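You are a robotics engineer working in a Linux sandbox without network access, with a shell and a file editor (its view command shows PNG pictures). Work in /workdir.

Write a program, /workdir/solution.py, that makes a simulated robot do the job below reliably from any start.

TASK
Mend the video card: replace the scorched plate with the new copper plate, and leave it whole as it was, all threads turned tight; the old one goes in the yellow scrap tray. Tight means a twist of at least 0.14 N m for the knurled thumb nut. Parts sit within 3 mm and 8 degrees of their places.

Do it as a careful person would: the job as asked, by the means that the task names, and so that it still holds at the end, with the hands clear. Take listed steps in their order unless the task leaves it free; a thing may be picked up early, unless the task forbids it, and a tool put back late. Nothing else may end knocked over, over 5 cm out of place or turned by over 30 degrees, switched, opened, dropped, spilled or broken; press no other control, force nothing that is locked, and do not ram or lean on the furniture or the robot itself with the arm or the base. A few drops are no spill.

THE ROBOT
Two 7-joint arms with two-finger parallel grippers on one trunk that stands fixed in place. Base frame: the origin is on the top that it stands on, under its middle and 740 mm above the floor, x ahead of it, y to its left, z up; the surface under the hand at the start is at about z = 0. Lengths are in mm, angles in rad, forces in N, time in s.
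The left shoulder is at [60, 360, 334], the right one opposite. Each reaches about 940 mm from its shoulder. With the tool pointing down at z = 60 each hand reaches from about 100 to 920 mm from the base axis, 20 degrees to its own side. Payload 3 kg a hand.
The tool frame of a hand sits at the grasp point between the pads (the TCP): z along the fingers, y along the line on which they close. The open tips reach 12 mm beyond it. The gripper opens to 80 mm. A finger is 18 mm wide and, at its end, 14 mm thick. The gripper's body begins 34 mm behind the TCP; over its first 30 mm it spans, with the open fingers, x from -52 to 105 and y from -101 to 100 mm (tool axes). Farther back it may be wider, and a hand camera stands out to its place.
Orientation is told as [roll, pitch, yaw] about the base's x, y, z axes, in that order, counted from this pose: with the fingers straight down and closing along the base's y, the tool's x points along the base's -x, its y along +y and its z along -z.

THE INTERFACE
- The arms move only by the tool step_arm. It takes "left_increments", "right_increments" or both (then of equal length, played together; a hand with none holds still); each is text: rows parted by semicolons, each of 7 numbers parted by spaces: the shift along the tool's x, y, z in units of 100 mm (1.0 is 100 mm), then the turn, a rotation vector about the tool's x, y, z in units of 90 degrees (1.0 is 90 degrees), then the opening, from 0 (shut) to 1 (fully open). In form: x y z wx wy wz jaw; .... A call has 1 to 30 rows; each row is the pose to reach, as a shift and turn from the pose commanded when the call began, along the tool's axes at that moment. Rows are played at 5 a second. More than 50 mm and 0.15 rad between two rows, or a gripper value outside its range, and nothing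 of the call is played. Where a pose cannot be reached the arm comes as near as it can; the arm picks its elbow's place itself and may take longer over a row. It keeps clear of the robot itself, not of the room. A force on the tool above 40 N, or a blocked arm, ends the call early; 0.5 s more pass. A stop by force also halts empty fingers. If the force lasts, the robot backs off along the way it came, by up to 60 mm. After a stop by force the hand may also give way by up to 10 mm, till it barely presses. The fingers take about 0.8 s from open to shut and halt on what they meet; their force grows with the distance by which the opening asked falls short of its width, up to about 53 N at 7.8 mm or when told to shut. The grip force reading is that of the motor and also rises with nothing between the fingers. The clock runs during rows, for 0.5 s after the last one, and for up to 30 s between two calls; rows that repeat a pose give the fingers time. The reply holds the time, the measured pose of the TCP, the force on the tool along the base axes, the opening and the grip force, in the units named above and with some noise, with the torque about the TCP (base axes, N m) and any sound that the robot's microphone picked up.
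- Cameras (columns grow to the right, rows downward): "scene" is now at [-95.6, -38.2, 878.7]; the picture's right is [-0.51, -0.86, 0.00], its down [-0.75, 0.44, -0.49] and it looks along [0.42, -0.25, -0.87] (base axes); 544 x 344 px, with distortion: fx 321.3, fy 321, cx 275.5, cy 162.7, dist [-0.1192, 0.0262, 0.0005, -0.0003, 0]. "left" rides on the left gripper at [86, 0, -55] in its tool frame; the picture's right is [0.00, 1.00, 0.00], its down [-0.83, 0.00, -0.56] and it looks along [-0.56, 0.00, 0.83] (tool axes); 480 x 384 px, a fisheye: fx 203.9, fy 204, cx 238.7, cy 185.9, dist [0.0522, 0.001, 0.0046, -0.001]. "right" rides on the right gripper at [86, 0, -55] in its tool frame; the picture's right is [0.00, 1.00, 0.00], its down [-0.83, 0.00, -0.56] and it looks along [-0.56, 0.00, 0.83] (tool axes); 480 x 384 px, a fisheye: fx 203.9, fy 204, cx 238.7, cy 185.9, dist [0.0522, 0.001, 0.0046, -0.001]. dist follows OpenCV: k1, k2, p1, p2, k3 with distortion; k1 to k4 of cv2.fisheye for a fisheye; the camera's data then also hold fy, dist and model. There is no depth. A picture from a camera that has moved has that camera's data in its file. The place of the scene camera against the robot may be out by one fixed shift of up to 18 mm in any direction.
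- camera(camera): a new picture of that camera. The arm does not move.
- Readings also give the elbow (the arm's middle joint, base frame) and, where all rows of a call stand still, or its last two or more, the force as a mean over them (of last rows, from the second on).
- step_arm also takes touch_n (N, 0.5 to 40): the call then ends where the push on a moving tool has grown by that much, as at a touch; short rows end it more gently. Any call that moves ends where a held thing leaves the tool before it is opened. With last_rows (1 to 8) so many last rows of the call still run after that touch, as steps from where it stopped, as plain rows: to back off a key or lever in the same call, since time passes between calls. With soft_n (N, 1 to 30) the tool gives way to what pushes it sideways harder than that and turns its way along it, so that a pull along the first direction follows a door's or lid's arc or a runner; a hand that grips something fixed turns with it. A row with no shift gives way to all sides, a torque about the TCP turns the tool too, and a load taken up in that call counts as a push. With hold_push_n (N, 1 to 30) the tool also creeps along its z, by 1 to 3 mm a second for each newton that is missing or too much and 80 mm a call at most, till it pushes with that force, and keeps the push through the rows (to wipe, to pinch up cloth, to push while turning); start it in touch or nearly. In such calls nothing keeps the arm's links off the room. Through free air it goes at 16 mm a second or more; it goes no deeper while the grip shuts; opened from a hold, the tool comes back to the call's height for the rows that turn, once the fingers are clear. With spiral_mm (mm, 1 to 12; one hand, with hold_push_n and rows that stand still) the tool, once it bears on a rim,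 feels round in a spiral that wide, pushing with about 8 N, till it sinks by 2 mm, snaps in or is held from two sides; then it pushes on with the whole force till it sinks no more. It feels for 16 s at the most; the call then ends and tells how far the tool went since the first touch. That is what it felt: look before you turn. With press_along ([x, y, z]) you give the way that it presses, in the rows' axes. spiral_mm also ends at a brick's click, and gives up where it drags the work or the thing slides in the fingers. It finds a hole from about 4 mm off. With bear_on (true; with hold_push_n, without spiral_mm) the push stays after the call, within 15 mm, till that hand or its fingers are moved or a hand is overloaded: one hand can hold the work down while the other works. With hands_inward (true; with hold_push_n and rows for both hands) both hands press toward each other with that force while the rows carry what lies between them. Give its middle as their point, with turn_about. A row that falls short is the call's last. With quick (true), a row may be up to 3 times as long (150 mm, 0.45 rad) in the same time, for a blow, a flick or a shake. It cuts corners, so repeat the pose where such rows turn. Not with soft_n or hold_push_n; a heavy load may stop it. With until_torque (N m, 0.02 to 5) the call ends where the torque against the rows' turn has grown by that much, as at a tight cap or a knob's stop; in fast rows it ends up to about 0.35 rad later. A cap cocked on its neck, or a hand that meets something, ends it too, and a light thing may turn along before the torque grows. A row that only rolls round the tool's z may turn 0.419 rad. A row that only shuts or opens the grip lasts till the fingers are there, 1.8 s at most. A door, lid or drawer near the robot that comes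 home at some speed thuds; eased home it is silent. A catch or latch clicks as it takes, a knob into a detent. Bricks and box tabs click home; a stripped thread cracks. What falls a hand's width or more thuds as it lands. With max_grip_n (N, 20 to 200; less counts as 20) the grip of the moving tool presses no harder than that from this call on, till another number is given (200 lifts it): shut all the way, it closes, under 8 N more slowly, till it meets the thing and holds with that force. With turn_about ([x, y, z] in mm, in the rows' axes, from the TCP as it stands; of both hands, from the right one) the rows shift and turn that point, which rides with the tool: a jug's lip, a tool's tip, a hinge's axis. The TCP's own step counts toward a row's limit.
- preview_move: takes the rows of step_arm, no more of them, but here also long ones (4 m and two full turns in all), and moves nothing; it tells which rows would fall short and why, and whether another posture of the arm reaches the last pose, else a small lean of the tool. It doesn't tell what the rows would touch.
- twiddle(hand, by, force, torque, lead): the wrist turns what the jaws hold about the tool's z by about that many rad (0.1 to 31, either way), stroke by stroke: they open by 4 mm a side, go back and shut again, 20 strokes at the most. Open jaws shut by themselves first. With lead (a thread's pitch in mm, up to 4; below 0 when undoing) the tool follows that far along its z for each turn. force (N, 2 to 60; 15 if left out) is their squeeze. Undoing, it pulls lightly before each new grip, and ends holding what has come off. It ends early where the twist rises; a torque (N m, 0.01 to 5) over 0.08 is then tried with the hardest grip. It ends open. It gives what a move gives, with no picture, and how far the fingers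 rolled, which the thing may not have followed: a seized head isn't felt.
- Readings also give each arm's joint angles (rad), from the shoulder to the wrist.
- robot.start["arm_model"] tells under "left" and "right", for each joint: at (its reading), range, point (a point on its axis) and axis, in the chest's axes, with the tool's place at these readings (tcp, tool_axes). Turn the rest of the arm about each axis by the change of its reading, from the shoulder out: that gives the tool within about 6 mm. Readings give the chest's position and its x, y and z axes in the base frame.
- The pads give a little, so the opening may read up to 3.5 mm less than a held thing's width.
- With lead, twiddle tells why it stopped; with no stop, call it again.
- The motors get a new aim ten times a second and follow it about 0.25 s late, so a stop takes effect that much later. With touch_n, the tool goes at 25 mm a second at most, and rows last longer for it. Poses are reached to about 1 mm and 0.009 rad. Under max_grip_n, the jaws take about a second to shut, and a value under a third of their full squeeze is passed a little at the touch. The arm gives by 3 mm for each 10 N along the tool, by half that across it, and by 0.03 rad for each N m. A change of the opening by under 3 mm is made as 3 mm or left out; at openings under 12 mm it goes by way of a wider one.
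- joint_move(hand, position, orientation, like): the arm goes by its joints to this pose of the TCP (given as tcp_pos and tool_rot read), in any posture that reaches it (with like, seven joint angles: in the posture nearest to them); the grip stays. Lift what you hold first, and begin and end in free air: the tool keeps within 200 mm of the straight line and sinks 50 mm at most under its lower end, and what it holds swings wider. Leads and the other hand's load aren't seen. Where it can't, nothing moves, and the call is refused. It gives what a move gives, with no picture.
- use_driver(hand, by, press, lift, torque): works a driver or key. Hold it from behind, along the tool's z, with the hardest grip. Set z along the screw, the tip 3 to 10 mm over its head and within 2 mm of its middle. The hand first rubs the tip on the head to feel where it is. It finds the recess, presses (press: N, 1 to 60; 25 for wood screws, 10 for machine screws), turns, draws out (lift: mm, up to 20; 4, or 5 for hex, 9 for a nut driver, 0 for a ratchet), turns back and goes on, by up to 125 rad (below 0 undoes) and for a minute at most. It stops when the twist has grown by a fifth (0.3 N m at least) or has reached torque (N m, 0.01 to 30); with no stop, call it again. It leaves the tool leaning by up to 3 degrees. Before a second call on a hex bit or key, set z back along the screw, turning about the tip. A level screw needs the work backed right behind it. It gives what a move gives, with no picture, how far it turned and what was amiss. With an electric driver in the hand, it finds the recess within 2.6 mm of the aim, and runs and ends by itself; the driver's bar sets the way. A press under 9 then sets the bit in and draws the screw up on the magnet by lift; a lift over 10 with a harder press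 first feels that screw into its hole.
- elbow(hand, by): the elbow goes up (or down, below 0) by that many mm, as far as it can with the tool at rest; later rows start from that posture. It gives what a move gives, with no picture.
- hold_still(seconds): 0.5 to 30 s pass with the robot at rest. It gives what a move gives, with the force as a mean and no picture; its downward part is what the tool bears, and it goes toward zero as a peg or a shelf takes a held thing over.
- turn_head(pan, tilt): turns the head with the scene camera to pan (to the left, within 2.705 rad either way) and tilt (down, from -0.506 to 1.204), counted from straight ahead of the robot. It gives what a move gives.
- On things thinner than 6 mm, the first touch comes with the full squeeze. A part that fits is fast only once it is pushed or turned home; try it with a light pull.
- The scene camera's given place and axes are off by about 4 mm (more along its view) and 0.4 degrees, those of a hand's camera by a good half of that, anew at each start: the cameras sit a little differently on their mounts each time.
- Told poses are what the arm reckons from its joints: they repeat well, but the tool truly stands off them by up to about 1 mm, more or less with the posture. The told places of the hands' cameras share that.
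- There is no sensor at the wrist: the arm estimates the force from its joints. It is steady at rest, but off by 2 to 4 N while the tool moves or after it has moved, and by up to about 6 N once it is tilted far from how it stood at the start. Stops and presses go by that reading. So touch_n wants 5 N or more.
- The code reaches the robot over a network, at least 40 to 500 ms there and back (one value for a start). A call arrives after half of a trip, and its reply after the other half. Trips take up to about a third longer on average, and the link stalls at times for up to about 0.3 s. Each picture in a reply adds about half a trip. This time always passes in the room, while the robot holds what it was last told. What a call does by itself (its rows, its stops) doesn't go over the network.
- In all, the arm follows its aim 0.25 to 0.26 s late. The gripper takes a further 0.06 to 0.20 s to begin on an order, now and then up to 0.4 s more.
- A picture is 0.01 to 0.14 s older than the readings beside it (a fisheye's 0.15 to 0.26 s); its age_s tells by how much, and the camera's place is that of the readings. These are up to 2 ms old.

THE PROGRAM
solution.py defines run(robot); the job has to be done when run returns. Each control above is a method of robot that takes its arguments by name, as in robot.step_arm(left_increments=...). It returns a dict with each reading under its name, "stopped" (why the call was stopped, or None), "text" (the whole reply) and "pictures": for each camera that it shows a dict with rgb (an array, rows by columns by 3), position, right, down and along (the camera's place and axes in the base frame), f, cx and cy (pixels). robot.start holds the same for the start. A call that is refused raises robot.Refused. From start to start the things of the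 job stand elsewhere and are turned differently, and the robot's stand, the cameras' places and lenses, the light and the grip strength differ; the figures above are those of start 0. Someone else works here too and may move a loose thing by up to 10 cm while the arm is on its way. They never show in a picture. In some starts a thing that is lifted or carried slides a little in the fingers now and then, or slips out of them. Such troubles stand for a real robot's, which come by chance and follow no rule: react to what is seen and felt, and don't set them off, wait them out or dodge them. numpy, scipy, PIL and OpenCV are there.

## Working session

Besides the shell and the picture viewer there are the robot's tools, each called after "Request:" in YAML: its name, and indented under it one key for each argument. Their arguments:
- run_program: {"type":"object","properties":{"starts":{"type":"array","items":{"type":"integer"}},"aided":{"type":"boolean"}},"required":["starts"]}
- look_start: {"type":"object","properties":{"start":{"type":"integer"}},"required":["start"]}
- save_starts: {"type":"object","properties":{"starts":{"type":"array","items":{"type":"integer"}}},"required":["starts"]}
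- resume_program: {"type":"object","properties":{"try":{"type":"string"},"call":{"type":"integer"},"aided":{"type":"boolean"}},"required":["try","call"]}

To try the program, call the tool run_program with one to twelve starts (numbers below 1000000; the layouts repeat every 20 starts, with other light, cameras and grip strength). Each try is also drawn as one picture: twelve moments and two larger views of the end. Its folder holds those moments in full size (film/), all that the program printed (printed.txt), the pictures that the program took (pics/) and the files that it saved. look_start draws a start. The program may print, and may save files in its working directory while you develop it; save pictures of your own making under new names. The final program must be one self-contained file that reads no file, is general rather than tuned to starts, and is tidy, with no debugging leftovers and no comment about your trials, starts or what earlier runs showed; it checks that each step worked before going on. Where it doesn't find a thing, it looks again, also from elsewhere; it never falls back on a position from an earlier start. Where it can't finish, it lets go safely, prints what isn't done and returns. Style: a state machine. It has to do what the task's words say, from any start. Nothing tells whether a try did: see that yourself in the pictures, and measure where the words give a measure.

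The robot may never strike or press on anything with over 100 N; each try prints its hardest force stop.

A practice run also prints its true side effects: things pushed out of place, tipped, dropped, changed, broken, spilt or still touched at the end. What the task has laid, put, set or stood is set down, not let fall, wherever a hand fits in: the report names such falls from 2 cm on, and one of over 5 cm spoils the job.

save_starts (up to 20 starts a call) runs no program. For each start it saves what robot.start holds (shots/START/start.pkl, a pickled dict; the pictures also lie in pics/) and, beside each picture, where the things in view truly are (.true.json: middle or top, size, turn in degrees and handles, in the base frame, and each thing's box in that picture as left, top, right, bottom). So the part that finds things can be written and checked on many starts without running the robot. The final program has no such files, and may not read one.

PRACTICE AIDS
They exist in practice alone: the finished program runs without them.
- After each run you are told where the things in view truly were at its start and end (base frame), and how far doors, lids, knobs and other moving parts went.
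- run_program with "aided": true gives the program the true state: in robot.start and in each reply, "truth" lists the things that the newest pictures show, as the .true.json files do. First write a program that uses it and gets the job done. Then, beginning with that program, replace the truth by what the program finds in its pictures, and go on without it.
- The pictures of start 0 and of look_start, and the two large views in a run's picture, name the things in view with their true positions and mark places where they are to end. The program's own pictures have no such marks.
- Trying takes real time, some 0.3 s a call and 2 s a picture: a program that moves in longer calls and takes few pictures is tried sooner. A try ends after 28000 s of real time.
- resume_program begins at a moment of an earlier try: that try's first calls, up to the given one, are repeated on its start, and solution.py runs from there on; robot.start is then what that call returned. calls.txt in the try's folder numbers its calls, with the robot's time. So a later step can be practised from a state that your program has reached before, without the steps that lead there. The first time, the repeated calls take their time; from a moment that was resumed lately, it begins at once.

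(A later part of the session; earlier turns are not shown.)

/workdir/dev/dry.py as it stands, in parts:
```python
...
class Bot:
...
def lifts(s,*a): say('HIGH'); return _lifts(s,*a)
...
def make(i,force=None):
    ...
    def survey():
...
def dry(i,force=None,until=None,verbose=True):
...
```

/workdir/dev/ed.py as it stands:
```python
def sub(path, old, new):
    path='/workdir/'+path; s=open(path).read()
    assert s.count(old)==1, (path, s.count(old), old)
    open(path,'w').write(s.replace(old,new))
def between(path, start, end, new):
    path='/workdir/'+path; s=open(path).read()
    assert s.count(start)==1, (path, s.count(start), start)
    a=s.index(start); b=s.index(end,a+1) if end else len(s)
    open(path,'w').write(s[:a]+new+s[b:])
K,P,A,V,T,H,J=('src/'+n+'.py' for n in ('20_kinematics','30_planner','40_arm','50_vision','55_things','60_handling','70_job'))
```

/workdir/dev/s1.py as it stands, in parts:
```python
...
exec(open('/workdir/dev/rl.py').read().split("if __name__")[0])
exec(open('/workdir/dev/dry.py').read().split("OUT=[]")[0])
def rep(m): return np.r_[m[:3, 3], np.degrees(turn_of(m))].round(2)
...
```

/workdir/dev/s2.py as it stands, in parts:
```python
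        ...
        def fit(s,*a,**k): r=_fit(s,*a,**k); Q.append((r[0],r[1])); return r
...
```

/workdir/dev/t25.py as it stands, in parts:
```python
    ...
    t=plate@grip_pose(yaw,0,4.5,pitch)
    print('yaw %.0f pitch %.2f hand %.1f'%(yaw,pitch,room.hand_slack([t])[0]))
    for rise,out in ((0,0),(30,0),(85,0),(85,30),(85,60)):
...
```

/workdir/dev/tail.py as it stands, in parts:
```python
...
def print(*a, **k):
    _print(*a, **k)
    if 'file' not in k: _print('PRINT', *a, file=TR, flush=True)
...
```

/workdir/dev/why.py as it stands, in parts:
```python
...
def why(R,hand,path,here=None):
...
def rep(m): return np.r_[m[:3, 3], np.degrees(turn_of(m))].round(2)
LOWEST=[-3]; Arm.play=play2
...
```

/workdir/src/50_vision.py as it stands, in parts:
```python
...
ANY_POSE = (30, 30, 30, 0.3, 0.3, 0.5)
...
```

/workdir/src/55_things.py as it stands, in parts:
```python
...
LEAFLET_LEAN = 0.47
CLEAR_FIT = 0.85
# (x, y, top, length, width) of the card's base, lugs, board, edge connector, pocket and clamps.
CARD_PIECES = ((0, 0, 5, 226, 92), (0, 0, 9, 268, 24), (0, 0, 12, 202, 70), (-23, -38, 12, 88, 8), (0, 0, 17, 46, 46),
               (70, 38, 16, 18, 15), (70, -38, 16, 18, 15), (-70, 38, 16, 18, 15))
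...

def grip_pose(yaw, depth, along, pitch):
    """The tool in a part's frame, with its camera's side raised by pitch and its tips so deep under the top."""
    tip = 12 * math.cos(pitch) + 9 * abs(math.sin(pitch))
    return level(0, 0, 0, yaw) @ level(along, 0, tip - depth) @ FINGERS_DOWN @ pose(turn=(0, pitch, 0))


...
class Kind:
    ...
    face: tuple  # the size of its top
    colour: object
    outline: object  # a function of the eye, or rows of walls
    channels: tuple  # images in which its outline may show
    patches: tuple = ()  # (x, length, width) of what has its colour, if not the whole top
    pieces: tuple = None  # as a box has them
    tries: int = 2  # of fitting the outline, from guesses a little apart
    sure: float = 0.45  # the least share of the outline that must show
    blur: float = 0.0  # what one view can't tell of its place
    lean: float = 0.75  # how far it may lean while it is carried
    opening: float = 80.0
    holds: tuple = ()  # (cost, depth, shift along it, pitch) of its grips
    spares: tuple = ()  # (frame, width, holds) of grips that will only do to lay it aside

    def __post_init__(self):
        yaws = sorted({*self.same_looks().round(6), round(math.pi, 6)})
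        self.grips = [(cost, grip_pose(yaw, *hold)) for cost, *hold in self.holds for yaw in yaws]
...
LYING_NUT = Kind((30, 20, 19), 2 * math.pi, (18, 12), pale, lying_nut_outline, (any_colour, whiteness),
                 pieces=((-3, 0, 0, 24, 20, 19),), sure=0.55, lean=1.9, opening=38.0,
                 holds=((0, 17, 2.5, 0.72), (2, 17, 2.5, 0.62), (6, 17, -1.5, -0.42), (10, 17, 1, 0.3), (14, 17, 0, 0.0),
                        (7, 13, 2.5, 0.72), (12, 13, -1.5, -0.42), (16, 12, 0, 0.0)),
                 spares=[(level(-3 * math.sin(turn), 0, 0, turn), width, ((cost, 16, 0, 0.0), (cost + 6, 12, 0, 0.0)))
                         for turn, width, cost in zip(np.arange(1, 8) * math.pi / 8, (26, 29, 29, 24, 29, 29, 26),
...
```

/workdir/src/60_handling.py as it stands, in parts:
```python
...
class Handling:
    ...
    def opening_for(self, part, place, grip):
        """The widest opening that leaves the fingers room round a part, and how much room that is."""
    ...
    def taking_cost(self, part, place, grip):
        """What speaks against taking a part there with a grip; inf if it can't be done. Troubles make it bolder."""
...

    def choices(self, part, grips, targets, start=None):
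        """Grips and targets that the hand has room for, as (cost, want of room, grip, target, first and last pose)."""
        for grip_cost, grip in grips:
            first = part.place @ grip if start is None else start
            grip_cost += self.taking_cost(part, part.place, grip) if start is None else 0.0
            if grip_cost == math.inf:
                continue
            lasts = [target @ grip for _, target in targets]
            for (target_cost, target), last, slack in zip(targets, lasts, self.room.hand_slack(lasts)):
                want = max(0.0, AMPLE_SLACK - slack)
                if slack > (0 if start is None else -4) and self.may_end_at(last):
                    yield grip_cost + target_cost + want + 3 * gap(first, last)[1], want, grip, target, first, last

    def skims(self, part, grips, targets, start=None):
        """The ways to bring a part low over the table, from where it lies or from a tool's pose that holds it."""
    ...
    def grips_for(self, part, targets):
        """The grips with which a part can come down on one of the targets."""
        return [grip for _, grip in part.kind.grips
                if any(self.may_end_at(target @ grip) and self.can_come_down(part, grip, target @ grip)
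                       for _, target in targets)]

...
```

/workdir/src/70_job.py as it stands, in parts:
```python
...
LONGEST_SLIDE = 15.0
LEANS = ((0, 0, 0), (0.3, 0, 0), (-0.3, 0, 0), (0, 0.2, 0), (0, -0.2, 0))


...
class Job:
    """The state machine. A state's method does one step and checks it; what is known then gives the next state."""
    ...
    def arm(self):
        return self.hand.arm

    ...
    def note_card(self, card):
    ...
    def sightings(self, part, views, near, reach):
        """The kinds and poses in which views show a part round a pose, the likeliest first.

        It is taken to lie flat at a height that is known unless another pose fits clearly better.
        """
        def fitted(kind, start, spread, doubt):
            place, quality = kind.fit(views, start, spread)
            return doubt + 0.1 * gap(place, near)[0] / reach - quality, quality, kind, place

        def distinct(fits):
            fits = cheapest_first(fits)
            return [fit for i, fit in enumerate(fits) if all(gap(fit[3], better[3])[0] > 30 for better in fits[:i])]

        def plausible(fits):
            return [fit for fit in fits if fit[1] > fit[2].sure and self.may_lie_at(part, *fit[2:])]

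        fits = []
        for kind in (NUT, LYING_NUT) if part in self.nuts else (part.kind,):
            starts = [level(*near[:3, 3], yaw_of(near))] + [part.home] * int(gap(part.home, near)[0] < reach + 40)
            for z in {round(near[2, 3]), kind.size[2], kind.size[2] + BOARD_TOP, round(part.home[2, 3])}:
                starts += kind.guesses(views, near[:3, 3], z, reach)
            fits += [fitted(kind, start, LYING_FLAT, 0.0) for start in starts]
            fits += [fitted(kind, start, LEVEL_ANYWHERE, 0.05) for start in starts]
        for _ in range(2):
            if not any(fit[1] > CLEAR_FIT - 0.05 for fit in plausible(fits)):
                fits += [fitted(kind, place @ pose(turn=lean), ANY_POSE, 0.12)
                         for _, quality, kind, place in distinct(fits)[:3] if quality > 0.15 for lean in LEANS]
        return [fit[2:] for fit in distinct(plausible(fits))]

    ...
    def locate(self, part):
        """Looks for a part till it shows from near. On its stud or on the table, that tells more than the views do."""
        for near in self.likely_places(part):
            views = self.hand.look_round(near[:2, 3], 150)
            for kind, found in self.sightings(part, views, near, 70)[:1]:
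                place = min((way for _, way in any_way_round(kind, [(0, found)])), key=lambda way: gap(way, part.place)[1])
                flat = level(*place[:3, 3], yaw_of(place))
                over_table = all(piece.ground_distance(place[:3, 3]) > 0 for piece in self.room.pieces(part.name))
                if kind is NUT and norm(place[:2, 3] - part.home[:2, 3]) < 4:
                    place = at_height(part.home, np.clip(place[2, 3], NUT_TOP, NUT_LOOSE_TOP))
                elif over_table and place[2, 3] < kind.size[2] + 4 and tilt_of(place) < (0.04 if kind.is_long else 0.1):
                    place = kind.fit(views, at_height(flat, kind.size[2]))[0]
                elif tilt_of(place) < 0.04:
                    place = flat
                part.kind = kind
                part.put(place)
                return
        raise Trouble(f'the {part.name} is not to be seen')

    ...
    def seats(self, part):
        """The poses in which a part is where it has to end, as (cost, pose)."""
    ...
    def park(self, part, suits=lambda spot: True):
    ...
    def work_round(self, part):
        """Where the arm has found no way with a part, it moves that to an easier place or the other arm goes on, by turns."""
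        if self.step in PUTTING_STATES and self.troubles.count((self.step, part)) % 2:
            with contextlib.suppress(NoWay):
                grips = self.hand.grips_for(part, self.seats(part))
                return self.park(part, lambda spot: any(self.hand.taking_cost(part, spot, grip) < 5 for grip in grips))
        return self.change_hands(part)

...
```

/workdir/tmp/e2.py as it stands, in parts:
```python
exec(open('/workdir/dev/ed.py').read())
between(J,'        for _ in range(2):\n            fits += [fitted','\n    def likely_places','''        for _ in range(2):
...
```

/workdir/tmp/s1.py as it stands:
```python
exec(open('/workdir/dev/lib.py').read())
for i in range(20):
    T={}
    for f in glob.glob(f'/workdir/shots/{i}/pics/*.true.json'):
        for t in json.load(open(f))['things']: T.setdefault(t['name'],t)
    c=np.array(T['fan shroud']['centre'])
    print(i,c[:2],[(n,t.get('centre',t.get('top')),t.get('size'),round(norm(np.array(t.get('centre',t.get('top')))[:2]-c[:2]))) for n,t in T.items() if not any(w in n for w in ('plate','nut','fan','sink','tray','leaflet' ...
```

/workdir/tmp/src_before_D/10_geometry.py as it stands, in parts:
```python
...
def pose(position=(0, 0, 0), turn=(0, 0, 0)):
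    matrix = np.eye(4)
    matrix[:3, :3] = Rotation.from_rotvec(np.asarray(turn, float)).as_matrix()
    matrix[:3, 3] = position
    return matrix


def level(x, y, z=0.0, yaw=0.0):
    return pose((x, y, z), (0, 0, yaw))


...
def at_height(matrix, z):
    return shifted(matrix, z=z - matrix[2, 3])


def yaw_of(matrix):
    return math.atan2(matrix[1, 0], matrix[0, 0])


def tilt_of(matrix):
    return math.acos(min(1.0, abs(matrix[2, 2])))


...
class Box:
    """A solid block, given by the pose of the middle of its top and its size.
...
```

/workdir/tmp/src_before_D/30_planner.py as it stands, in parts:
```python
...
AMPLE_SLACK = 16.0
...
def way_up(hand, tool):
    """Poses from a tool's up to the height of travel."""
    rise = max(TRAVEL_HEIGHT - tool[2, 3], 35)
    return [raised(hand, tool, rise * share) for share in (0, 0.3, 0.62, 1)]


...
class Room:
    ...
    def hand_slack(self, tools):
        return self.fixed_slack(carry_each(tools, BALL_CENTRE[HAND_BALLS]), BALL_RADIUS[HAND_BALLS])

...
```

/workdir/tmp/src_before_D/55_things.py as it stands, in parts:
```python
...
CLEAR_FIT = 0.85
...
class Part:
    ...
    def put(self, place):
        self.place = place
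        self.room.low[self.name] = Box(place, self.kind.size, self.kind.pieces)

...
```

View /workdir/tmp/m.png

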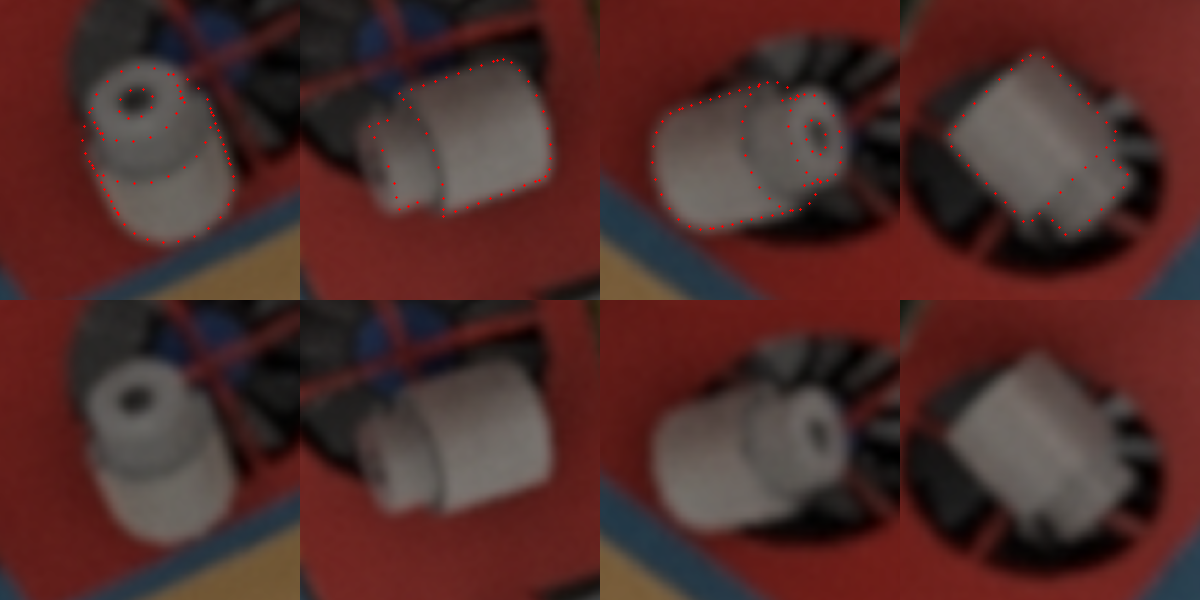

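```bash
cd /workdir; export OMP_NUM_THREADS=1; python3 - <<'EOF'
exec(open('/workdir/dev/ed.py').read())
sub(J,"LEANS = ((0, 0, 0), (0.3, 0, 0), (-0.3, 0, 0), (0, 0.2, 0), (0, -0.2, 0))\n","")
sub(T,"""    blur: float = 0.0""","""    rests: tuple = LEANS  # ways in which it may lie on something uneven, from a pose that fits roughly
    blur: float = 0.0""")
sub(T,"CLEAR_FIT = 0.85\n","""CLEAR_FIT = 0.85
LEANS = tuple(pose(turn=turn) for turn in ((0, 0, 0), (0.3, 0, 0), (-0.3, 0, 0), (0, 0.2, 0), (0, -0.2, 0)))
""")
sub(T,"""                 pieces=((-3, 0, 0, 24, 20, 19),), sure=0.55, lean=1.9, opening=38.0,
""","""                 pieces=((-3, 0, 0, 24, 20, 19),), sure=0.55, lean=1.9, opening=38.0,
                 rests=tuple(level(0, 0, 0, yaw) @ pose(turn=(0, pitch, 0))
                             for yaw in (0, math.pi) for pitch in (0, 0.35, -0.35)),
""")
sub(T,"""def grip_pose(yaw""",'''def unrolled(place):
    """A lying nut's pose turned about its axis, so that its top is up."""
    axis = place @ level(0, 0, -NUT_AXIS_DEPTH)
    return level(*axis[:3, 3], yaw_of(axis)) @ pose(turn=(0, -math.asin(axis[2, 0]), 0)) @ level(0, 0, NUT_AXIS_DEPTH)


def grip_pose(yaw''')
sub(J,"""        fits = []
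        for kind in (NUT, LYING_NUT) if part in self.nuts else (part.kind,):
""","""        fits, kinds = [], (NUT, LYING_NUT) if part in self.nuts else (part.kind,)
        for kind in kinds:
""")
sub(J,"""        for _ in range(2):
            if not any(fit[1] > CLEAR_FIT - 0.05 for fit in plausible(fits)):
                fits += [fitted(kind, place @ pose(turn=lean), ANY_POSE, 0.12)
                         for _, quality, kind, place in distinct(fits)[:3] if quality > 0.15 for lean in LEANS]
""","""        for kind in kinds[::-1] * 2:
            if not any(fit[1] > CLEAR_FIT - 0.05 for fit in plausible(fits)):
                rough = distinct(fit for fit in fits if fit[2] is kind and fit[1] > 0.15)[:3]
                fits += [fitted(kind, fit[3] @ rest, ANY_POSE, 0.12) for fit in rough for rest in kind.rests]
""")
sub(J,"""                    place = flat
""","""                    place = flat
                elif kind is LYING_NUT:
                    place = unrolled(place)
""")
EOF
(timeout 280 python3 dev/s1.py 032_start104 "nuts[0]" "[54,55,56,57]" 225,150,70 70 > tmp/a1.txt 2>&1 &) ; timeout 280 python3 dev/s1.py 032_start109 "nuts[1]" "[46,47,48,49]" 308,204,70 70; sleep 8; cat tmp/a1.txt; cat dev/s2.py dev/k8.py dev/dry.py
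```

```text
(30, 20, 19) [283.23 233.78  68.62 -25.77  12.78 125.29]
314 fits 44s
    0.81 (30, 20, 19) [283.23 233.78  68.62 -25.77  12.78 125.29]
    0.54 (30, 20, 19) [287.46 228.3   70.27  -1.5   -2.87 -53.38]
    0.48 (30, 20, 19) [287.12 227.8   69.98  -0.    -0.   -65.86]
    0.47 (30, 20, 19) [286.27 229.88  70.     0.    -0.   113.17]
    0.46 (20, 20, 24) [283.9  232.83  64.2    0.    -0.    -0.  ]
    0.46 (30, 20, 19) [285.12 231.14  69.91  -0.     0.   128.98]
    0.44 (30, 20, 19) [288.16 233.75  76.    -0.     0.   112.28]
    0.43 (30, 20, 19) [288.17 228.    70.01  -0.    -0.   -45.11]
[('knurled thumb nut', [288.0, 229.0, 61.0], 83.0, 112), ('knurled thumb nut', [197.0, 134.0, 64.0], 168.0, 0)]
(30, 20, 19) [239.56 154.4   69.53  -8.88 -25.68 -42.15]
314 fits 44s
    0.83 (30, 20, 19) [239.56 154.4   69.53  -8.88 -25.68 -42.15]
    0.69 (30, 20, 19) [240.01 154.24  69.87 -33.38  13.   132.63]
    0.53 (20, 20, 24) [244.87 154.07  50.77  -0.     0.     0.  ]
    0.52 (20, 20, 24) [230.64 158.35  67.46  -0.     0.     0.  ]
    0.52 (30, 20, 19) [242.71 152.17  69.36  -0.    -0.   -39.82]
    0.51 (30, 20, 19) [242.71 151.77  71.62  -0.    -0.   -43.22]
    0.48 (30, 20, 19) [242.47 151.88  71.9   -0.     0.   138.61]
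    0.47 (20, 20, 24) [240.86 152.55  65.     0.     0.     0.  ]
[('knurled thumb nut', [319.0, 255.0, 64.0], -134.0, 0), ('knurled thumb nut', [241.0, 153.0, 59.0], -3.0, 62)]
"""s2.py RUN...: sightings on the first near look of every recovery, against the truth."""
exec(open("/workdir/dev/s1.py").read())
import re
for run in sys.argv[1:]:
    run,*only=run.split(':'); job=job_for(run); VV=views(run); parts={p.name:p for p in (job.shroud,job.sink,job.old_plate,job.new_plate,*job.nuts)}
    eps=[]; cur=None
    for line in open(f'/workdir/runs/{run}/trace.txt'):
        if line.startswith('=='):
            m=re.match(r'== RECOVER (.*) (left|right) t',line); cur=None
            if m and m[1] in parts: cur=[]; eps.append((m[1],cur))
        m=re.search(r' picture (\d+) ',line)
        if m and cur is not None: cur.append(int(m[1]))
    done=set()
    for name,idx in eps:
        idx=[i for i in idx if norm(VV[i].tool[:3,3]-VV[idx[0]].tool[:3,3])<8][:4]
        if not idx or VV[idx[0]].width<79: continue
        if only and str(idx[0]) not in only: continue
        part=parts[name]; word={'scorched plate':'scorched','copper plate':'copper'}.get(name,name.split()[-1]); c=VV[idx[0]].tool[:3,3]
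        tr=sorted([t for i in idx for t in VV[i].truth if word in t['name']],key=lambda t:norm(np.subtract(t['centre'],c)[:2]))[:1]
        key=(name,str(tr and tr[0]['centre']))
        if key in done: continue
        done.add(key); t0=time.time()
        for n in job.nuts: n.place=n.home if n is part else level(0,0,500)
        Q=[]; _fit=Kind.fit
        def fit(s,*a,**k): r=_fit(s,*a,**k); Q.append((r[0],r[1])); return r
        Kind.fit=fit; S=job.sightings(part,[VV[i] for i in idx],level(*(np.array(tr[0]['centre'][:2])+(20,-25) if tr else c[:2]),70),70); Kind.fit=_fit
        out=[(k.size[0],carry(p,(-3,0,-9.75) if k is LYING_NUT else (0,0,-18 if k is SINK else -k.size[2]/2)).round(1),'y%.0f t%.0f q%.2f'%(np.degrees(yaw_of(p)),np.degrees(tilt_of(p)),[q for a,q in Q if a is p][0])) for k,p in S[:2]]
        print(run,name,idx,'%.0fs'%(time.time()-t0),[(t['centre'],t['yaw'],t['tilt']) for t in tr],'->',*out,flush=True)
"""Dry run of setting a lying nut: k8.py layouts"""
exec(open("/workdir/dev/why.py").read().split("if __name__")[0])
LOWEST[0]=-9; Job.locate=lambda s,p:None
for a in sys.argv[1].split(','):
  i=int(a.rstrip('lr')); job,card=make(i,{'l':'left','r':'right'}.get(a[-1])); job.survey(); R=job.room; q0=job.arm.joints.copy()
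  rng=np.random.default_rng(i)
  for k in range(int(sys.argv[2])):
    nut=job.nuts[k%2]; other_nut=job.nuts[1-k%2]; other_nut.kind=NUT; other_nut.put(other_nut.home)
    nut.kind=NUT; nut.put(nut.home); spots=cheapest_first(job.parking_spots(nut)); spot=spots[12*rng.integers(6)][1]
    nut.kind=LYING_NUT; nut.put(level(*spot[:2,3],9.25,rng.uniform(0,6.28))); job.part=nut; job.step=State.SET_NUT; job.troubles=[]; job.hand.carried=None
    job.arm.hop(q0); t0=time.time(); OUT.clear(); res=[rep(nut.place)[[0,1,5]].round()]; G=[]
    _lift=Handling.lift
    job.hand.lift=lambda part,grip:(G.append('%+.2f/%d'%(grip[0,2]*-1,grip[0,0]>0)),_lift(job.hand,part,grip))[1]
    for attempt in range(3):
        try: job.set_nut(); res.append('OK'); break
        except Trouble as e:
            res.append(str(e)); job.troubles.append((job.step,nut))
            if job.hand.carried is not None: res.append('carried'); break
            for arm in job.arms.values(): arm.calibrated=True
            job.work_round(nut); res.append((job.arm.hand,rep(nut.place)[[0,1,5]].round()))
    try: res.append(job.hand.look_round(card[:3,3],150) and 'left it')
    except Trouble as e: res.append('trapped')
    print(i,job.arm.hand,*res,G,[o[:30] for o in OUT if 'low' not in o],'%.0fs'%(time.time()-t0),flush=True)
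"""Offline dry run of the planning for a layout."""
exec(open('/workdir/dev/t12.py').read().split("if __name__")[0])
import inspect,os
class Bot:
    class Refused(Exception): pass
    def __init__(s,i): s.start=pickle.load(open(f'/workdir/shots/{i}/start.pkl','rb'))
OUT=[]; SWITCH=[True]
def say(*a): OUT.append(' '.join(str(x) for x in a))
def fam(q): return ('F+' if q[4]>1.7 else 'F-' if q[4]<-1.7 else 'n')
def play(self,rows,**o):
    tools=densify([self.tool]+[t for t,_ in rows],30,0.3)
    c=follow(self.hand,[self.joints],tools)[0]
    self.minslack=min(getattr(self,'minslack',99),self.room.slack(self.hand,c).min())
    if np.isnan(c[-1]).any():
        k=np.isnan(c[:,0]).argmax(); say('SHORT',[f.function for f in inspect.stack()[1:5]],'%d/%d'%(k,len(c)),tools[k][:3,3].round(),c[k-1] if k else self.joints)
        if k: self.joints=self.room.joints[self.hand]=c[k-1]; self.tool=tools[k-1]
        self.aim=self.tool.copy(); return False
    self.joints=self.room.joints[self.hand]=c[-1]; self.aim,self.jaw=rows[-1]; self.tool=self.aim.copy(); self.stopped=None
    return True
def hop(self,q):
    self.joints=self.room.joints[self.hand]=q; self.aim=tool_pose(self.hand,q); self.tool=self.aim.copy(); self.hops=getattr(self,'hops',0)+1; return True
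Arm.play,Arm.hop,Arm.can_follow,Arm.look=play,hop,(lambda s,p:True),(lambda s:None)
Kind.fit=lambda s,v,p,*a,**k:(p,1.0)
Handling.holds=lambda s:True
Handling.slide=lambda s:0.0
def set_down(s,t): s.arm.move(t@inv(s.held)); s.release()
def insert(s,t,*a): s.arm.move(t@inv(s.held)); return True
Handling.set_down,Handling.insert=set_down,insert
_lifts=Handling.lifts
def lifts(s,*a): say('HIGH'); return _lifts(s,*a)
Handling.lifts=lifts
def make(i,force=None):
    room,card,L=room_for(i); job=Job(Bot(i)); R=job.room
    def colour(views,c,points):
        p=carry(inv(card),points); m=(p[...,0]>-310)|(p[...,1]<-75); m&=(p[...,1]>-340)&(p[...,1]<400)&(p[...,0]<440)
        for f in [Box(level(10, y, 80), (210, 190, 80)) for y in (-360, 360)]: m&=f.ground_distance(points)>0
        m&=np.min([s.ground_distance(points) for s in room.tall[:1]+[Box(card,(262,86,1)),Box(tray,(104,104,1)),Box(L['copper plate']@level(39,0),(150,70,1))]],0)>0
        m&=norm(points[...,:2],axis=-1)>55
        return m[None]*1.0
    globals()['colour_at']=colour
    tray=card@level(288,121,24)
    def survey():
        for arm in job.arms.values(): arm.rise(345)
        job.use(min(SIDE,key=lambda h:norm(card[:3,3]-shoulder(h))))
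        job.hand.look_round(card[:3,3],OVERVIEW_HEIGHT)
        R.tall=room.tall; job.tray.begin_at(tray); job.new_plate.begin_at(shifted(at_height(L['copper plate'],19),*eval(os.environ.get('PL','0,0')))); job.note_card(card)
        e={h:round(job.ease(h),1) for h in SIDE}; best=force or max(SIDE,key=e.get); say(e)
        if best!=job.arm.hand: job.use(best); job.hand.look_round(card[:3,3],OVERVIEW_HEIGHT)
        say('low views',len(job.hand.look_round(card[:3,3],TRAVEL_HEIGHT+5)))
        job.surveyed=True
    def undo():
        g,s=job.hand.take_up_turning(job.part,-1); say('stroke %.1f tilt %.2f'%(s,tilt_of(g))); a=job.arm; a.play([(t,0) for t in rolled(a.aim,s,9)])
        job.part.put(a.tool@inv(g)); job.hand.lift(job.part,g)
    def tighten():
        g,s=job.hand.take_up_turning(job.part,1); say('stroke %.1f tilt %.2f'%(s,tilt_of(g))); job.part.put(job.part.home); job.part.tight=True
    job.survey,job.undo_nut,job.tighten_nut=survey,undo,tighten
    return job,card
def dry(i,force=None,until=None,verbose=True):
    job,card=make(i,force); state=State.SURVEY; short=[]; failed=None
    while state is not State.DONE and state is not until:
        t0=time.time(); OUT.clear(); part=job.part; name=state.name+(str(job.nuts.index(part)) if 'NUT' in state.name else '')
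        for a in job.arms.values(): a.hops=0; a.minslack=99
        try: getattr(job,state.name.lower())(); state,job.part=job.next_step()
        except Trouble as e:
            print(i,job.arm.hand,name,part and part.name,'TROUBLE',e,*OUT,'%.0fs'%(time.time()-t0),flush=True)
            job.step=state; job.troubles.append((state,part))
            if job.troubles.count((state,part))>(2 if SWITCH[0] else 0) or job.hand.carried is not None: break
            for a in job.arms.values(): a.calibrated=True
            job.work_round(part); short.append('<'+job.arm.hand+'>'); continue
        line='%s %s hops %d slack %.0f %.0fs'%(name,fam(job.arm.joints),job.arm.hops,job.arm.minslack,time.time()-t0)
        if verbose: print(i,job.arm.hand,line,*OUT,rep(inv(card)@part.place)[[0,1,5]].round() if 'PARK' in name else '',flush=True)
        short.append('!'*('HIGH' in OUT)+'S'*any('SHORT' in o for o in OUT)+'%s/%d/%.0f/%.0fs'%(fam(job.arm.joints),job.arm.hops,job.arm.minslack,time.time()-t0))
    if not verbose: print(i,job.arm.hand,state.name,*short,flush=True)
    return job,card
if __name__=='__main__' and sys.argv[0].endswith('dry.py'):
    for a in sys.argv[1].split(','):
        dry(int(a.rstrip('lr')),{'l':'left','r':'right'}.get(a[-1]),verbose=len(sys.argv)>2)
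```

```bash
cd /workdir; export OMP_NUM_THREADS=1; python3 - <<'EOF'
exec(open('/workdir/dev/ed.py').read())
sub('/workdir/dev/dry.py',"job.note_card(card)\n","job.note_card(card)\n        R.low['holder']=Box(at_height(L['copper plate'],13)@level(39,0),(150,70,13),((0,0,-8,150,70,5),(-39,0,0,24,24,13),(39,0,0,24,24,13)))\n")
sub('/workdir/dev/k8.py',"9.25,rng","19,rng")
EOF
grep -n -E "^==|PRINT|plans|fit LYING.* 1 " runs/032_start111/trace.txt | tail -50 | cut -c1-220; cat dev/why.py
```

```text
1779:PRINT Trouble at "take the thumb nuts off": the second nut slipped out of the fingers.
1780:== RECOVER second nut right t1017
1782:  plans 187 0.1s [-1.99  0.18  1.98  2.72  2.81 -0.52  0.19] slack 2.6
2064:== SET_NUT second nut right t1049
2065:  plans 0 0.3s
2066:  plans 0 0.3s
2067:PRINT Trouble at "put the thumb nuts back": the arm found no way.
2068:== RECOVER second nut right t1049
2069:  plans 94 0.1s [-1.1  -0.82  1.33  2.88  1.12  0.91 -0.45] slack 23.0
2329:  plans 309 3.3s [-1.17 -0.58  1.41  2.87  0.7   0.85 -0.81] slack 22.6
2334:  fit LYING_NUT 1 [ 338.26 -368.49    9.25   -0.     -0.   -160.91] q0.00 moved [-0.  0.  0.  0.  0.  0.]
2335:PRINT Trouble at "put things right after a trouble": the second nut is not where it was.
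2336:== RECOVER second nut right t1142
2338:  plans 134 0.1s [-1.   -0.64  1.2   2.91  0.95  0.75 -0.01] slack 18.0
2544:== SET_NUT second nut right t1166
2545:  plans 0 0.2s
2546:  plans 0 0.2s
2547:PRINT Trouble at "put the thumb nuts back": the arm found no way.
2548:== RECOVER second nut right t1166
2549:  plans 139 0.1s [-1.3  -0.99  1.35  2.92  1.22  1.06 -2.09] slack 15.8
2811:  plans 179 1.7s [-1.53 -0.77  1.64  2.75  0.56  1.09 -0.93] slack 18.4
2816:  fit LYING_NUT 1 [ 316.02 -431.54    9.     -0.      0.   -157.76] q0.85 moved [-1.6   0.33  0.   -0.   -0.    1.7 ]
2826:  fit LYING_NUT 1 [ 314.8  -431.94   74.74   -0.1     0.32 -158.  ] q1.00 moved [ 1.19 -0.01  2.94 -0.   -0.02 -0.07]
2828:  plans 7 0.3s [-1.69 -0.7   1.83  2.74  0.55  0.96 -0.89] slack 40.3
2835:  fit LYING_NUT 1 [ 260.99 -574.1     9.25   -0.      0.    179.58] q0.97 moved [-0.55 -0.19 -0.    0.    0.   -0.31]
2836:== SET_NUT second nut right t1284
2837:  plans 0 0.2s
2838:  plans 0 0.2s
2839:PRINT Trouble at "put the thumb nuts back": the arm found no way.
2840:== RECOVER second nut right t1284
2841:  plans 62 0.0s [-1.9  -1.28  1.42  2.93  1.36  1.32 -1.69] slack 13.4
3151:== SET_NUT second nut right t1314
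3152:  plans 0 0.2s
3153:  plans 0 0.2s
3154:PRINT Trouble at "put the thumb nuts back": the arm found no way.
3155:== RECOVER second nut right t1314
3156:  plans 57 0.0s [-1.92 -1.4   1.45  2.93  1.41  1.43 -0.01] slack 13.9
3465:  plans 144 0.9s [-2.03 -1.52  1.7   2.63  1.04  1.52 -1.45] slack 28.5
3469:  fit LYING_NUT 1 [ 261.23 -573.74    9.25   -0.      0.   -179.83] q0.95 moved [-0.61 -0.05  0.   -0.   -0.    1.13]
3475:  fit LYING_NUT 1 [ 260.13 -573.8    54.12   -0.03    0.   -180.  ] q1.00 moved [ 0.7  -0.    2.57 -0.   -0.02  0.  ]
3477:  plans 3 0.1s [-2.1  -1.36  1.87  2.61  1.08  1.31 -1.37] slack 15.9
3484:  fit LYING_NUT 1 [ 261.97 -587.93    9.25   -0.      0.     60.38] q0.89 moved [ 1.79 -0.57  0.   -0.    0.    0.41]
3485:== SET_NUT second nut right t1430
3486:  plans 52 1.8s [-1.65 -1.43  1.9   2.93  1.4   0.9  -2.29] slack 9.0
3492:  fit LYING_NUT 1 [ 263.41 -586.83    9.25   -0.      0.     60.62] q0.75 moved [ 1.67 -0.71 -0.   -0.   -0.    0.24]
3498:  fit LYING_NUT 1 [ 263.12 -587.7    49.68   -0.1    -0.04   60.35] q0.92 moved [-1.   -0.    2.43 -0.01  0.02  0.01]
3500:PRINT Trouble at "put the thumb nuts back": the second nut slid in the fingers.
3501:  plans 8 0.3s [-1.78 -1.36  2.11  2.85  1.55  0.74 -2.28] slack 30.0
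3508:  fit LYING_NUT 1 [ 261.94 -648.77    9.25   -0.      0.     59.72] q1.00 moved [ 0.78 -0.54  0.   -0.    0.   -0.15]
3514:PRINT Not done: put the thumb nuts back; turn the thumb nuts tight; check the card.
exec(open("/workdir/dev/top.py").read())
def fixed_terms(R,balls,radius):
    u=balls[...,2]-radius; T={}
    T['unseen']=np.maximum(u-UNSEEN_HEIGHT,WORK_RADIUS-norm(balls[...,:2]-R.work,axis=-1)-radius); T['table']=4*(u-12); T['mast']=mast_distance(balls)-radius-7
    for k,c in enumerate(COLUMNS): T["col%d"%k]=np.maximum(norm(balls[...,:2]-c,axis=-1)-COLUMN_KEEP_OUT,balls[...,2]-190)-radius
    for k,f in enumerate(BASE_FEET): T['foot%d'%k]=f.distance(balls)-radius-20
    for k,f in enumerate(R.tall): T['leaf%d'%k]=f.distance(balls)-radius-8
    for k,f in R.low.items(): T[k]=5*(f.distance(balls)-radius)
    return T
def worst(R,hand,q):
    if np.isnan(q).any(): return 'nan'
    balls,tcp=arm_shape(hand,q)
    own=distances(balls[NEAR_BALLS],balls[FAR_BALLS])-SELF_GAPS
    T={'q%d'%(k+1):v for k,v in enumerate(200*np.minimum(q-JOINT_LOW,JOINT_HIGH-q)-8)}; k2=sorted(T,key=T.get); T[k2[0]]=max(T[k2[0]],min(T[k2[1]]-10,9)); T['own']=own[SELF_PAIRS].min(); T['straight']=100*(q[3]-.5)
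    T['partner']=((distances(balls[MOVING_BALLS],arm_shape(other(hand),R.joints[other(hand)])[0])-BALL_RADIUS).min(-1)-BALL_RADIUS[MOVING_BALLS]-25).min()
    for k,v in fixed_terms(R,balls[MOVING_BALLS],BALL_RADIUS[MOVING_BALLS]).items(): T[k+'/L%d'%BALL_LINK[MOVING_BALLS][v.argmin()]]=v.min()
    k=min(T,key=T.get); return '%s %.0f'%(k,T[k])
def why(R,hand,path,here=None):
    tools=path[:1]+densify(path,30,0.3); hs=R.hand_slack(tools)
    if hs.min()<=0:
        k=hs.argmin(); T=fixed_terms(R,carry(tools[k],BALL_CENTRE[HAND_BALLS]),BALL_RADIUS[HAND_BALLS]); n=min(T,key=lambda n:T[n].min())
        return 'hand %s %.0f at %d/%d %s'%(n,hs.min(),k,len(tools),tools[k][:3,3].round())
    P=postures_at(hand,tools[0]) if here is None else here[None]
    if here is None:
        P=P[np.abs(P[:,2])<2.3]
        if not len(P): return 'no posture'
        s=R.slack(hand,P,True)
        if s.max()<=0: return 'start '+worst(R,hand,P[s.argmax()])+' (%.0f)'%s.max()
        P=P[s>0]
    C=follow(hand,P,tools); S=R.slack(hand,C); b=S.min(-1).argmax(); k=S[b].argmin()
    if S[b].min()<-900: b=(S>0).cumprod(1).sum(1).argmax(); k=(S[b]>0).argmin()
    return '%s %s at %d/%d %s %s (of %d)'%('OK' if S[b].min()>0 else 'path',worst(R,hand,C[b,k]),k,len(tools),tools[k][:3,3].round(),C[b,k],len(P))
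LAST=[]; ALL=[]; SWITCH[0]=not sys.argv[0].endswith('why.py')
_plans=Room.plans
def plans(s,hand,options,wanted,from_here=False):
    seen=[]
    def it():
        for o in options: seen.append(o); yield o
    r=_plans(s,hand,it(),wanted,from_here)
    LAST[:]=[copy.copy(s),dict(s.low),hand,seen,s.joints[hand].copy() if from_here else None,r]; ALL.append(list(LAST)); return r
Room.plans=plans
import inspect
_play=Arm.play
def play2(self,rows,**o):
    tools=densify([self.tool]+[t for t,_ in rows],30,0.3); c=follow(self.hand,[self.joints],tools)[0]; s=self.room.slack(self.hand,c)
    if s.min()<LOWEST[0]:
        k=s.argmin(); print('    low',[f.function for f in inspect.stack()[1:5]],worst(self.room,self.hand,c[k]),'%d/%d'%(k,len(c)),tools[k][:3,3].round(),'tilt %.2f'%tilt_of(tools[k]),c[k],'from',self.joints)
    return _play(self,rows,**o)
def explain(R,low,hand,seen,here,r,n,card):
    import collections
    R.low=low; print('  options',len(seen),'found',len(r),'here',here)
    out=[(c,why(R,hand,p,here),d) for c,p,d in seen[:400]]
    print('  ',collections.Counter(' '.join(w.split()[:2]) for c,w,d in out).most_common(8))
    out=[o for o in out if not o[1].startswith('hand')] or out
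    for c,w,d in out[::max(1,len(out)//n)]:
        x=''
        if isinstance(d,tuple) and len(d)==3: x='grip %s p%.2f -> %s y%.0f'%(d[0][:2,3].round(),tilt_of(d[0]),d[1][:2,3].round(),np.degrees(yaw_of(d[1])))
        print('   %.1f'%c,w,x)
def rep(m): return np.r_[m[:3, 3], np.degrees(turn_of(m))].round(2)
LOWEST=[-3]; Arm.play=play2
if __name__=='__main__' and sys.argv[0].endswith('why.py'):
    for a in sys.argv[1].split(','):
        job,card=dry(int(a.rstrip('lr')),{'l':'left','r':'right'}.get(a[-1]),verbose=False)
        print(job.part and job.part.name)
        for R,low,hand,seen,here,r in [] if job.part is None else ALL[-int(sys.argv[3]) if len(sys.argv)>3 else -2:]: explain(R,low,hand,seen,here,r,int(sys.argv[2]) if len(sys.argv)>2 else 15,card)Traceback (most recent call last):
  File "<stdin>", line 2, in <module>
  File "<string>", line 2, in sub
FileNotFoundError: [Errno 2] No such file or directory: '/workdir//workdir/dev/dry.py'
```

```bash
cd /workdir; grep -n -E "^==|PRINT|plans|fit LYING.* 1 " runs/032_start113/trace.txt | tail -40 | cut -c1-200
```

```text
791:  fit LYING_NUT 1 [ 244.74 -635.52    9.25   -0.      0.    120.74] q0.94 moved [-1.01  0.02 -0.   -0.    0.    0.63]
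792:== SET_NUT first nut right t368
793:  plans 125 3.3s [-2.11 -0.68  1.62  2.93  2.01  0.47 -1.29] slack 9.0
800:  fit LYING_NUT 1 [ 250.9  -642.44    9.25   -0.      0.    123.16] q0.47 moved [-9.11 -1.76  0.    0.    0.    2.42]
801:PRINT Trouble at "put the thumb nuts back": the first nut is not where it was.
802:== RECOVER first nut right t380
804:  plans 72 0.0s [-2.1  -0.77  1.35  2.85  1.09  0.88 -0.69] slack 30.1
1079:== SET_NUT first nut right t403
1080:  plans 117 3.3s [-2.11 -0.65  1.63  2.92  2.02  0.42 -1.29] slack 9.0
1085:  fit LYING_NUT 1 [ 247.2  -636.12   11.94   -0.      0.    118.23] q0.80 moved [-1.11 -0.51 -0.   -0.    0.   -1.45]
1095:  fit LYING_NUT 1 [ 246.94 -635.53   46.88   -0.      0.    117.89] q0.60 moved [ 0.02 -0.   -0.45 -0.    0.    0.  ]
1097:  plans 8 0.2s [-2.38 -0.82  1.97  2.83  2.3   0.56 -1.39] slack 9.0
1099:PRINT Trouble at "put the thumb nuts back": the first nut slipped out of the fingers.
1100:== RECOVER first nut right t456
1103:  plans 169 0.1s [-1.84 -1.1   1.39  2.9   1.28  1.15 -1.25] slack 18.8
1414:== SET_NUT first nut right t478
1415:  plans 0 0.3s
1416:  plans 0 0.3s
1417:PRINT Trouble at "put the thumb nuts back": the arm found no way.
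1418:== RECOVER first nut right t478
1419:  plans 166 0.1s [-1.85 -1.16  1.4   2.91  1.31  1.21  0.43] slack 17.8
1729:== SET_NUT first nut right t527
1730:  plans 0 0.3s
1731:  plans 0 0.3s
1732:PRINT Trouble at "put the thumb nuts back": the arm found no way.
1733:== RECOVER first nut right t527
1734:  plans 142 0.1s [-1.84 -1.09  1.38  2.91  1.27  1.14 -2.25] slack 17.1
2050:  plans 108 1.2s [-2.27 -0.12  1.43  2.75  0.35  1.1   0.03] slack 14.6
2056:  fit LYING_NUT 1 [ 238.43 -525.43   12.51   -0.      0.    113.55] q0.78 moved [ 2.22  2.17 -0.   -0.    0.    1.79]
2062:  fit LYING_NUT 1 [ 238.85 -525.75   54.95   -0.12   -0.17  113.6 ] q0.83 moved [-0.43  0.01 -3.06 -0.    0.01  0.04]
2064:  plans 3 0.1s [-2.01  0.36  1.02  2.73 -0.16  0.95  0.4 ] slack 28.5
2071:  fit LYING_NUT 1 [ 261.39 -573.87    9.25    0.      0.    151.02] q0.94 moved [-0.83 -1.78 -0.    0.   -0.    1.14]
2072:== SET_NUT first nut right t641
2073:  plans 109 2.4s [-0.31 -0.13 -0.36  2.88  2.4   0.03 -2.57] slack 9.0
2082:  fit LYING_NUT 1 [ 264.22 -574.64    9.25    0.      0.    149.93] q0.68 moved [-2.85 -0.7  -0.    0.   -0.   -1.09]
2088:  fit LYING_NUT 1 [ 263.92 -574.26   50.55   -0.01    0.01  149.98] q0.58 moved [0.09 0.   0.4  0.   0.01 0.01]
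2090:PRINT Trouble at "put the thumb nuts back": the first nut slid in the fingers.
2091:  plans 5 0.1s [-0.42  0.12 -0.3   2.82  2.64  0.23 -2.82] slack 16.9
2098:  fit LYING_NUT 1 [ 257.5  -571.56    9.25   -0.     -0.    147.78] q0.82 moved [ 2.5  -1.74 -0.   -0.   -0.   -2.15]
2105:PRINT Not done: put the thumb nuts back; turn the thumb nuts tight; check the card.
```

```bash
cd /workdir; export OMP_NUM_THREADS=1; python3 - <<'EOF'
exec(open('/workdir/dev/ed.py').read())
sub('dev/dry.py',"job.note_card(card)\n","job.note_card(card)\n        R.low['holder']=Box(at_height(L['copper plate'],13)@level(39,0),(150,70,13),((0,0,-8,150,70,5),(-39,0,0,24,24,13),(39,0,0,24,24,13)))\n")
sub('dev/k8.py',"9.25,rng","19,rng")
EOF
cat > dev/k9.py <<'EOF'
"""why no way with a lying nut: k9.py layout nutindex x,y,yawdeg"""
exec(open("/workdir/dev/why.py").read().split("if __name__")[0])
LOWEST[0]=-9; Job.locate=lambda s,p:None
job,card=make(int(sys.argv[1])); job.survey(); R=job.room; nut=job.nuts[int(sys.argv[2])]; x,y,yaw=eval(sys.argv[3])
nut.kind=LYING_NUT; nut.put(level(x,y,19,math.radians(yaw))); H=job.hand; R.low.pop(nut.name)
print(job.arm.hand,rep(card),rep(nut.home))
G=H.grips_for(nut,job.seats(nut))
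for k,(c,g) in enumerate(LYING_NUT.grips):
    print(k,c,'pitch %.2f'%tilt_of(g),'seat ok' if any(g is a for a in G) else '-','take',H.taking_cost(nut,nut.place,g),'room %.1f'%H.opening_for(nut,nut.place,g)[1],why(R,job.arm.hand,way_up(job.arm.hand,nut.place@g)[::-1]))
t=time.time(); print(len(list(H.skims(nut,LYING_NUT.grips,job.seats(nut)))),len(list(H.lifts(nut,LYING_NUT.grips,job.seats(nut)))),time.time()-t)
EOF
python3 dev/k9.py 11 1 261,-574,179.6 & python3 dev/k9.py 13 0 241,-530,113 > tmp/a1.txt; wait; cat tmp/a1.txt
```

```text
right [ 245. -380.    0.    0.    0.  -90.] [ 245. -294.   76.    0.    0.  -90.]
0 0 pitch 0.72 seat ok take inf room 3.0 hand shroud -11 at 5/6 [ 259. -574.   17.]
1 0 pitch 0.72 - take 0.0 room 3.0 OK shroud/L7 55 at 5/6 [ 263. -574.   17.] [-1.94  1.07  1.15  2.49 -1.28  1.6   0.35] (of 96)
2 2 pitch 0.62 seat ok take inf room 3.0 hand first nut -18 at 5/6 [ 259. -574.   17.]
3 2 pitch 0.62 - take 0.0 room 3.0 OK shroud/L7 41 at 5/6 [ 263. -574.   17.] [ 0.57  0.72 -0.95  2.65  0.51  0.72 -0.92] (of 97)
4 6 pitch 0.42 - take 0.0 room 3.0 OK shroud/L7 16 at 5/6 [ 262. -574.   17.] [ 0.7   0.79 -1.02  2.72  0.95  0.66  1.89] (of 57)
5 6 pitch 0.42 seat ok take inf room 3.0 hand first nut -26 at 5/6 [ 260. -574.   17.]
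6 10 pitch 0.30 - take inf room 3.0 hand first nut -25 at 5/6 [ 260. -574.   16.]
7 10 pitch 0.30 - take 0.0 room 3.0 OK shroud/L7 10 at 5/6 [ 262. -574.   16.] [-0.06  0.33 -0.59  2.85  0.01  0.26 -0.64] (of 73)
8 14 pitch 0.00 - take inf room 3.0 hand first nut -20 at 6/7 [ 261. -574.   14.]
9 14 pitch 0.00 - take inf room 3.0 hand first nut -20 at 6/7 [ 261. -574.   14.]
10 7 pitch 0.72 seat ok take inf room 4.0 hand first nut -8 at 5/6 [ 259. -574.   21.]
11 7 pitch 0.72 - take 0.0 room 4.0 OK shroud/L7 57 at 5/6 [ 263. -574.   21.] [-2.51 -0.83  2.16  2.59  0.53  0.86 -0.92] (of 96)
12 12 pitch 0.42 - take 0.0 room 4.0 OK shroud/L7 27 at 5/6 [ 262. -574.   21.] [-2.34 -0.9   2.06  2.71  1.07  0.78  1.81] (of 57)
13 12 pitch 0.42 seat ok take inf room 4.0 hand first nut -24 at 5/6 [ 260. -574.   21.]
14 16 pitch 0.00 - take inf room 4.0 hand first nut -15 at 5/6 [ 261. -574.   19.]
15 16 pitch 0.00 - take inf room 4.0 hand first nut -15 at 5/6 [ 261. -574.   19.]
0 0 0.38274049758911133
right [ 245. -380.    0.    0.    0.  -90.] [ 245. -466.   76.    0.    0.  -90.]
0 0 pitch 0.72 seat ok take inf room 3.0 hand shroud -130 at 5/6 [ 240. -528.   17.]
1 0 pitch 0.72 - take 0.0 room 3.0 OK leaf0/L7 46 at 5/6 [ 242. -532.   17.] [ 1.24 -0.59 -2.31  2.66 -0.41  0.87  0.57] (of 103)
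2 2 pitch 0.62 seat ok take inf room 3.0 hand shroud -100 at 5/6 [ 240. -528.   17.]
3 2 pitch 0.62 - take 0.2911607945753829 room 2.4 OK leaf0/L7 48 at 5/6 [ 242. -532.   17.] [ 0.26  0.58 -0.92  2.68  0.89  1.   -0.38] (of 97)
4 6 pitch 0.42 - take 8.482494759421908 room 1.3 OK table/L7 18 at 5/6 [ 242. -531.   17.] [ 0.23  0.41 -0.83  2.81  0.92  0.67 -3.49] (of 57)
5 6 pitch 0.42 seat ok take inf room 3.0 hand shroud -27 at 5/6 [ 240. -529.   17.]
6 10 pitch 0.30 - take inf room 3.0 hand stud 1 -17 at 5/6 [ 241. -529.   16.]
7 10 pitch 0.30 - take inf room -0.7 OK q4 23 at 0/6 [ 241. -531.  115.] [-2.02 -1.36  1.54  2.88  1.32  1.63 -0.57] (of 38)
8 14 pitch 0.00 - take 13.741631951031831 room 0.7 OK q6 20 at 0/7 [ 241. -530.  115.] [-1.85  0.19  1.23  2.68  2.7  -0.43  0.95] (of 57)
9 14 pitch 0.00 - take 13.741668123197723 room 0.7 OK q6 21 at 0/7 [ 241. -530.  115.] [-1.84  0.19  1.22  2.68  2.72 -0.43 -2.21] (of 55)
10 7 pitch 0.72 seat ok take inf room 4.0 hand shroud -110 at 5/6 [ 240. -528.   21.]
11 7 pitch 0.72 - take 0.0 room 4.0 OK leaf0/L7 48 at 5/6 [ 242. -532.   21.] [ 1.22 -0.58 -2.29  2.66 -0.4   0.88  0.56] (of 103)
12 12 pitch 0.42 - take 0.0 room 3.9 OK q4 21 at 2/6 [ 242. -531.   79.] [ 0.96  0.23 -1.66  2.89  0.59  0.76 -3.25] (of 57)
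13 12 pitch 0.42 seat ok take inf room 4.0 hand shroud -27 at 5/6 [ 240. -529.   21.]
14 16 pitch 0.00 - take 13.741631951031831 room 0.7 OK q6 20 at 0/6 [ 241. -530.  115.] [-1.85  0.19  1.23  2.68  2.7  -0.43  0.95] (of 57)
15 16 pitch 0.00 - take 13.741668123197723 room 0.7 OK q6 21 at 0/6 [ 241. -530.  115.] [-1.84  0.19  1.22  2.68  2.72 -0.43 -2.21] (of 55)
0 0 0.6117892265319824
```

```bash
cd /workdir; export OMP_NUM_THREADS=1; python3 - <<'EOF'
exec(open('/workdir/dev/ed.py').read())
sub(J,"""                return self.park(part, lambda spot: any(self.hand.taking_cost(part, spot, grip) < 5 for grip in grips))
""","""                return self.park(part, lambda spot: any(self.hand.takes_easily(part, spot, grip) for grip in grips))
""")
sub(H,"""    def choices(self""",'''    def takes_easily(self, part, place, grip):
        return self.room.hand_slack([place @ grip])[0] > 2 * AMPLE_SLACK and self.taking_cost(part, place, grip) < 5

    def choices(self''')
EOF
cat dev/d15.py; (timeout 560 python3 dev/k8.py 11,0 4 > tmp/a1.txt 2>&1 &); timeout 560 python3 dev/k8.py 13,5 4; sleep 5; cat tmp/a1.txt
```

```text
import sys
sys.argv=['x']+sys.argv[1:]
exec(open('/workdir/dev/dry.py').read())
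import pickle
job,card=dry(15,until=State.TIGHTEN_NUT)
R=job.room
pickle.dump(dict(joints=R.joints,passed=R.passed,places={p.name:p.place for p in [job.shroud,job.sink,job.old_plate,job.new_plate,*job.nuts]},aim=job.arm.aim),open('/workdir/tmp/d15.pkl','wb'))
print(R.joints)
13 right [ 245. -755.  -52.] OK left it ['+0.58/0'] [] 4s
13 right [ 230. -695.  -68.] OK left it ['+0.66/0'] ['HIGH'] 6s
13 right [ 245. -755.   28.] OK left it ['+0.58/0'] [] 7s
13 right [ 140. -140.  -19.] OK left it ['+0.66/0'] [] 9s
5 left [315. 100. -69.] OK left it ['+0.58/0'] [] 1s
5 left [ 315.  280. -175.] OK left it ['+0.41/1'] ['HIGH'] 9s
5 left [ 195. -140.   19.] OK left it ['+0.66/0'] [] 3s
5 left [315. 100. 138.] the arm found no way ('left', array([ 195., -140.,  120.])) OK left it ['-0.58/1', '+0.58/0'] ['HIGH'] 13s
11 right [ 365. -470.  180.] the arm found no way ('right', array([ 365., -530., -150.])) OK left it ['+0.30/0', '+0.41/1'] ['HIGH'] 21s
11 right [ 245. -170. -144.] OK left it ['+0.41/1'] ['HIGH'] 12s
11 right [ 245. -170.   53.] OK left it ['+0.66/0'] [] 5s
11 right [ 245. -170.  -26.] OK left it ['+0.66/0'] [] 6s
0 right [ 365. -130.   97.] OK left it ['+0.58/0'] [] 4s
0 right [ 365. -130.   15.] OK left it ['+0.58/0'] [] 5s
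0 right [ 365. -370.  -67.] OK left it ['+0.41/1'] [] 5s
```

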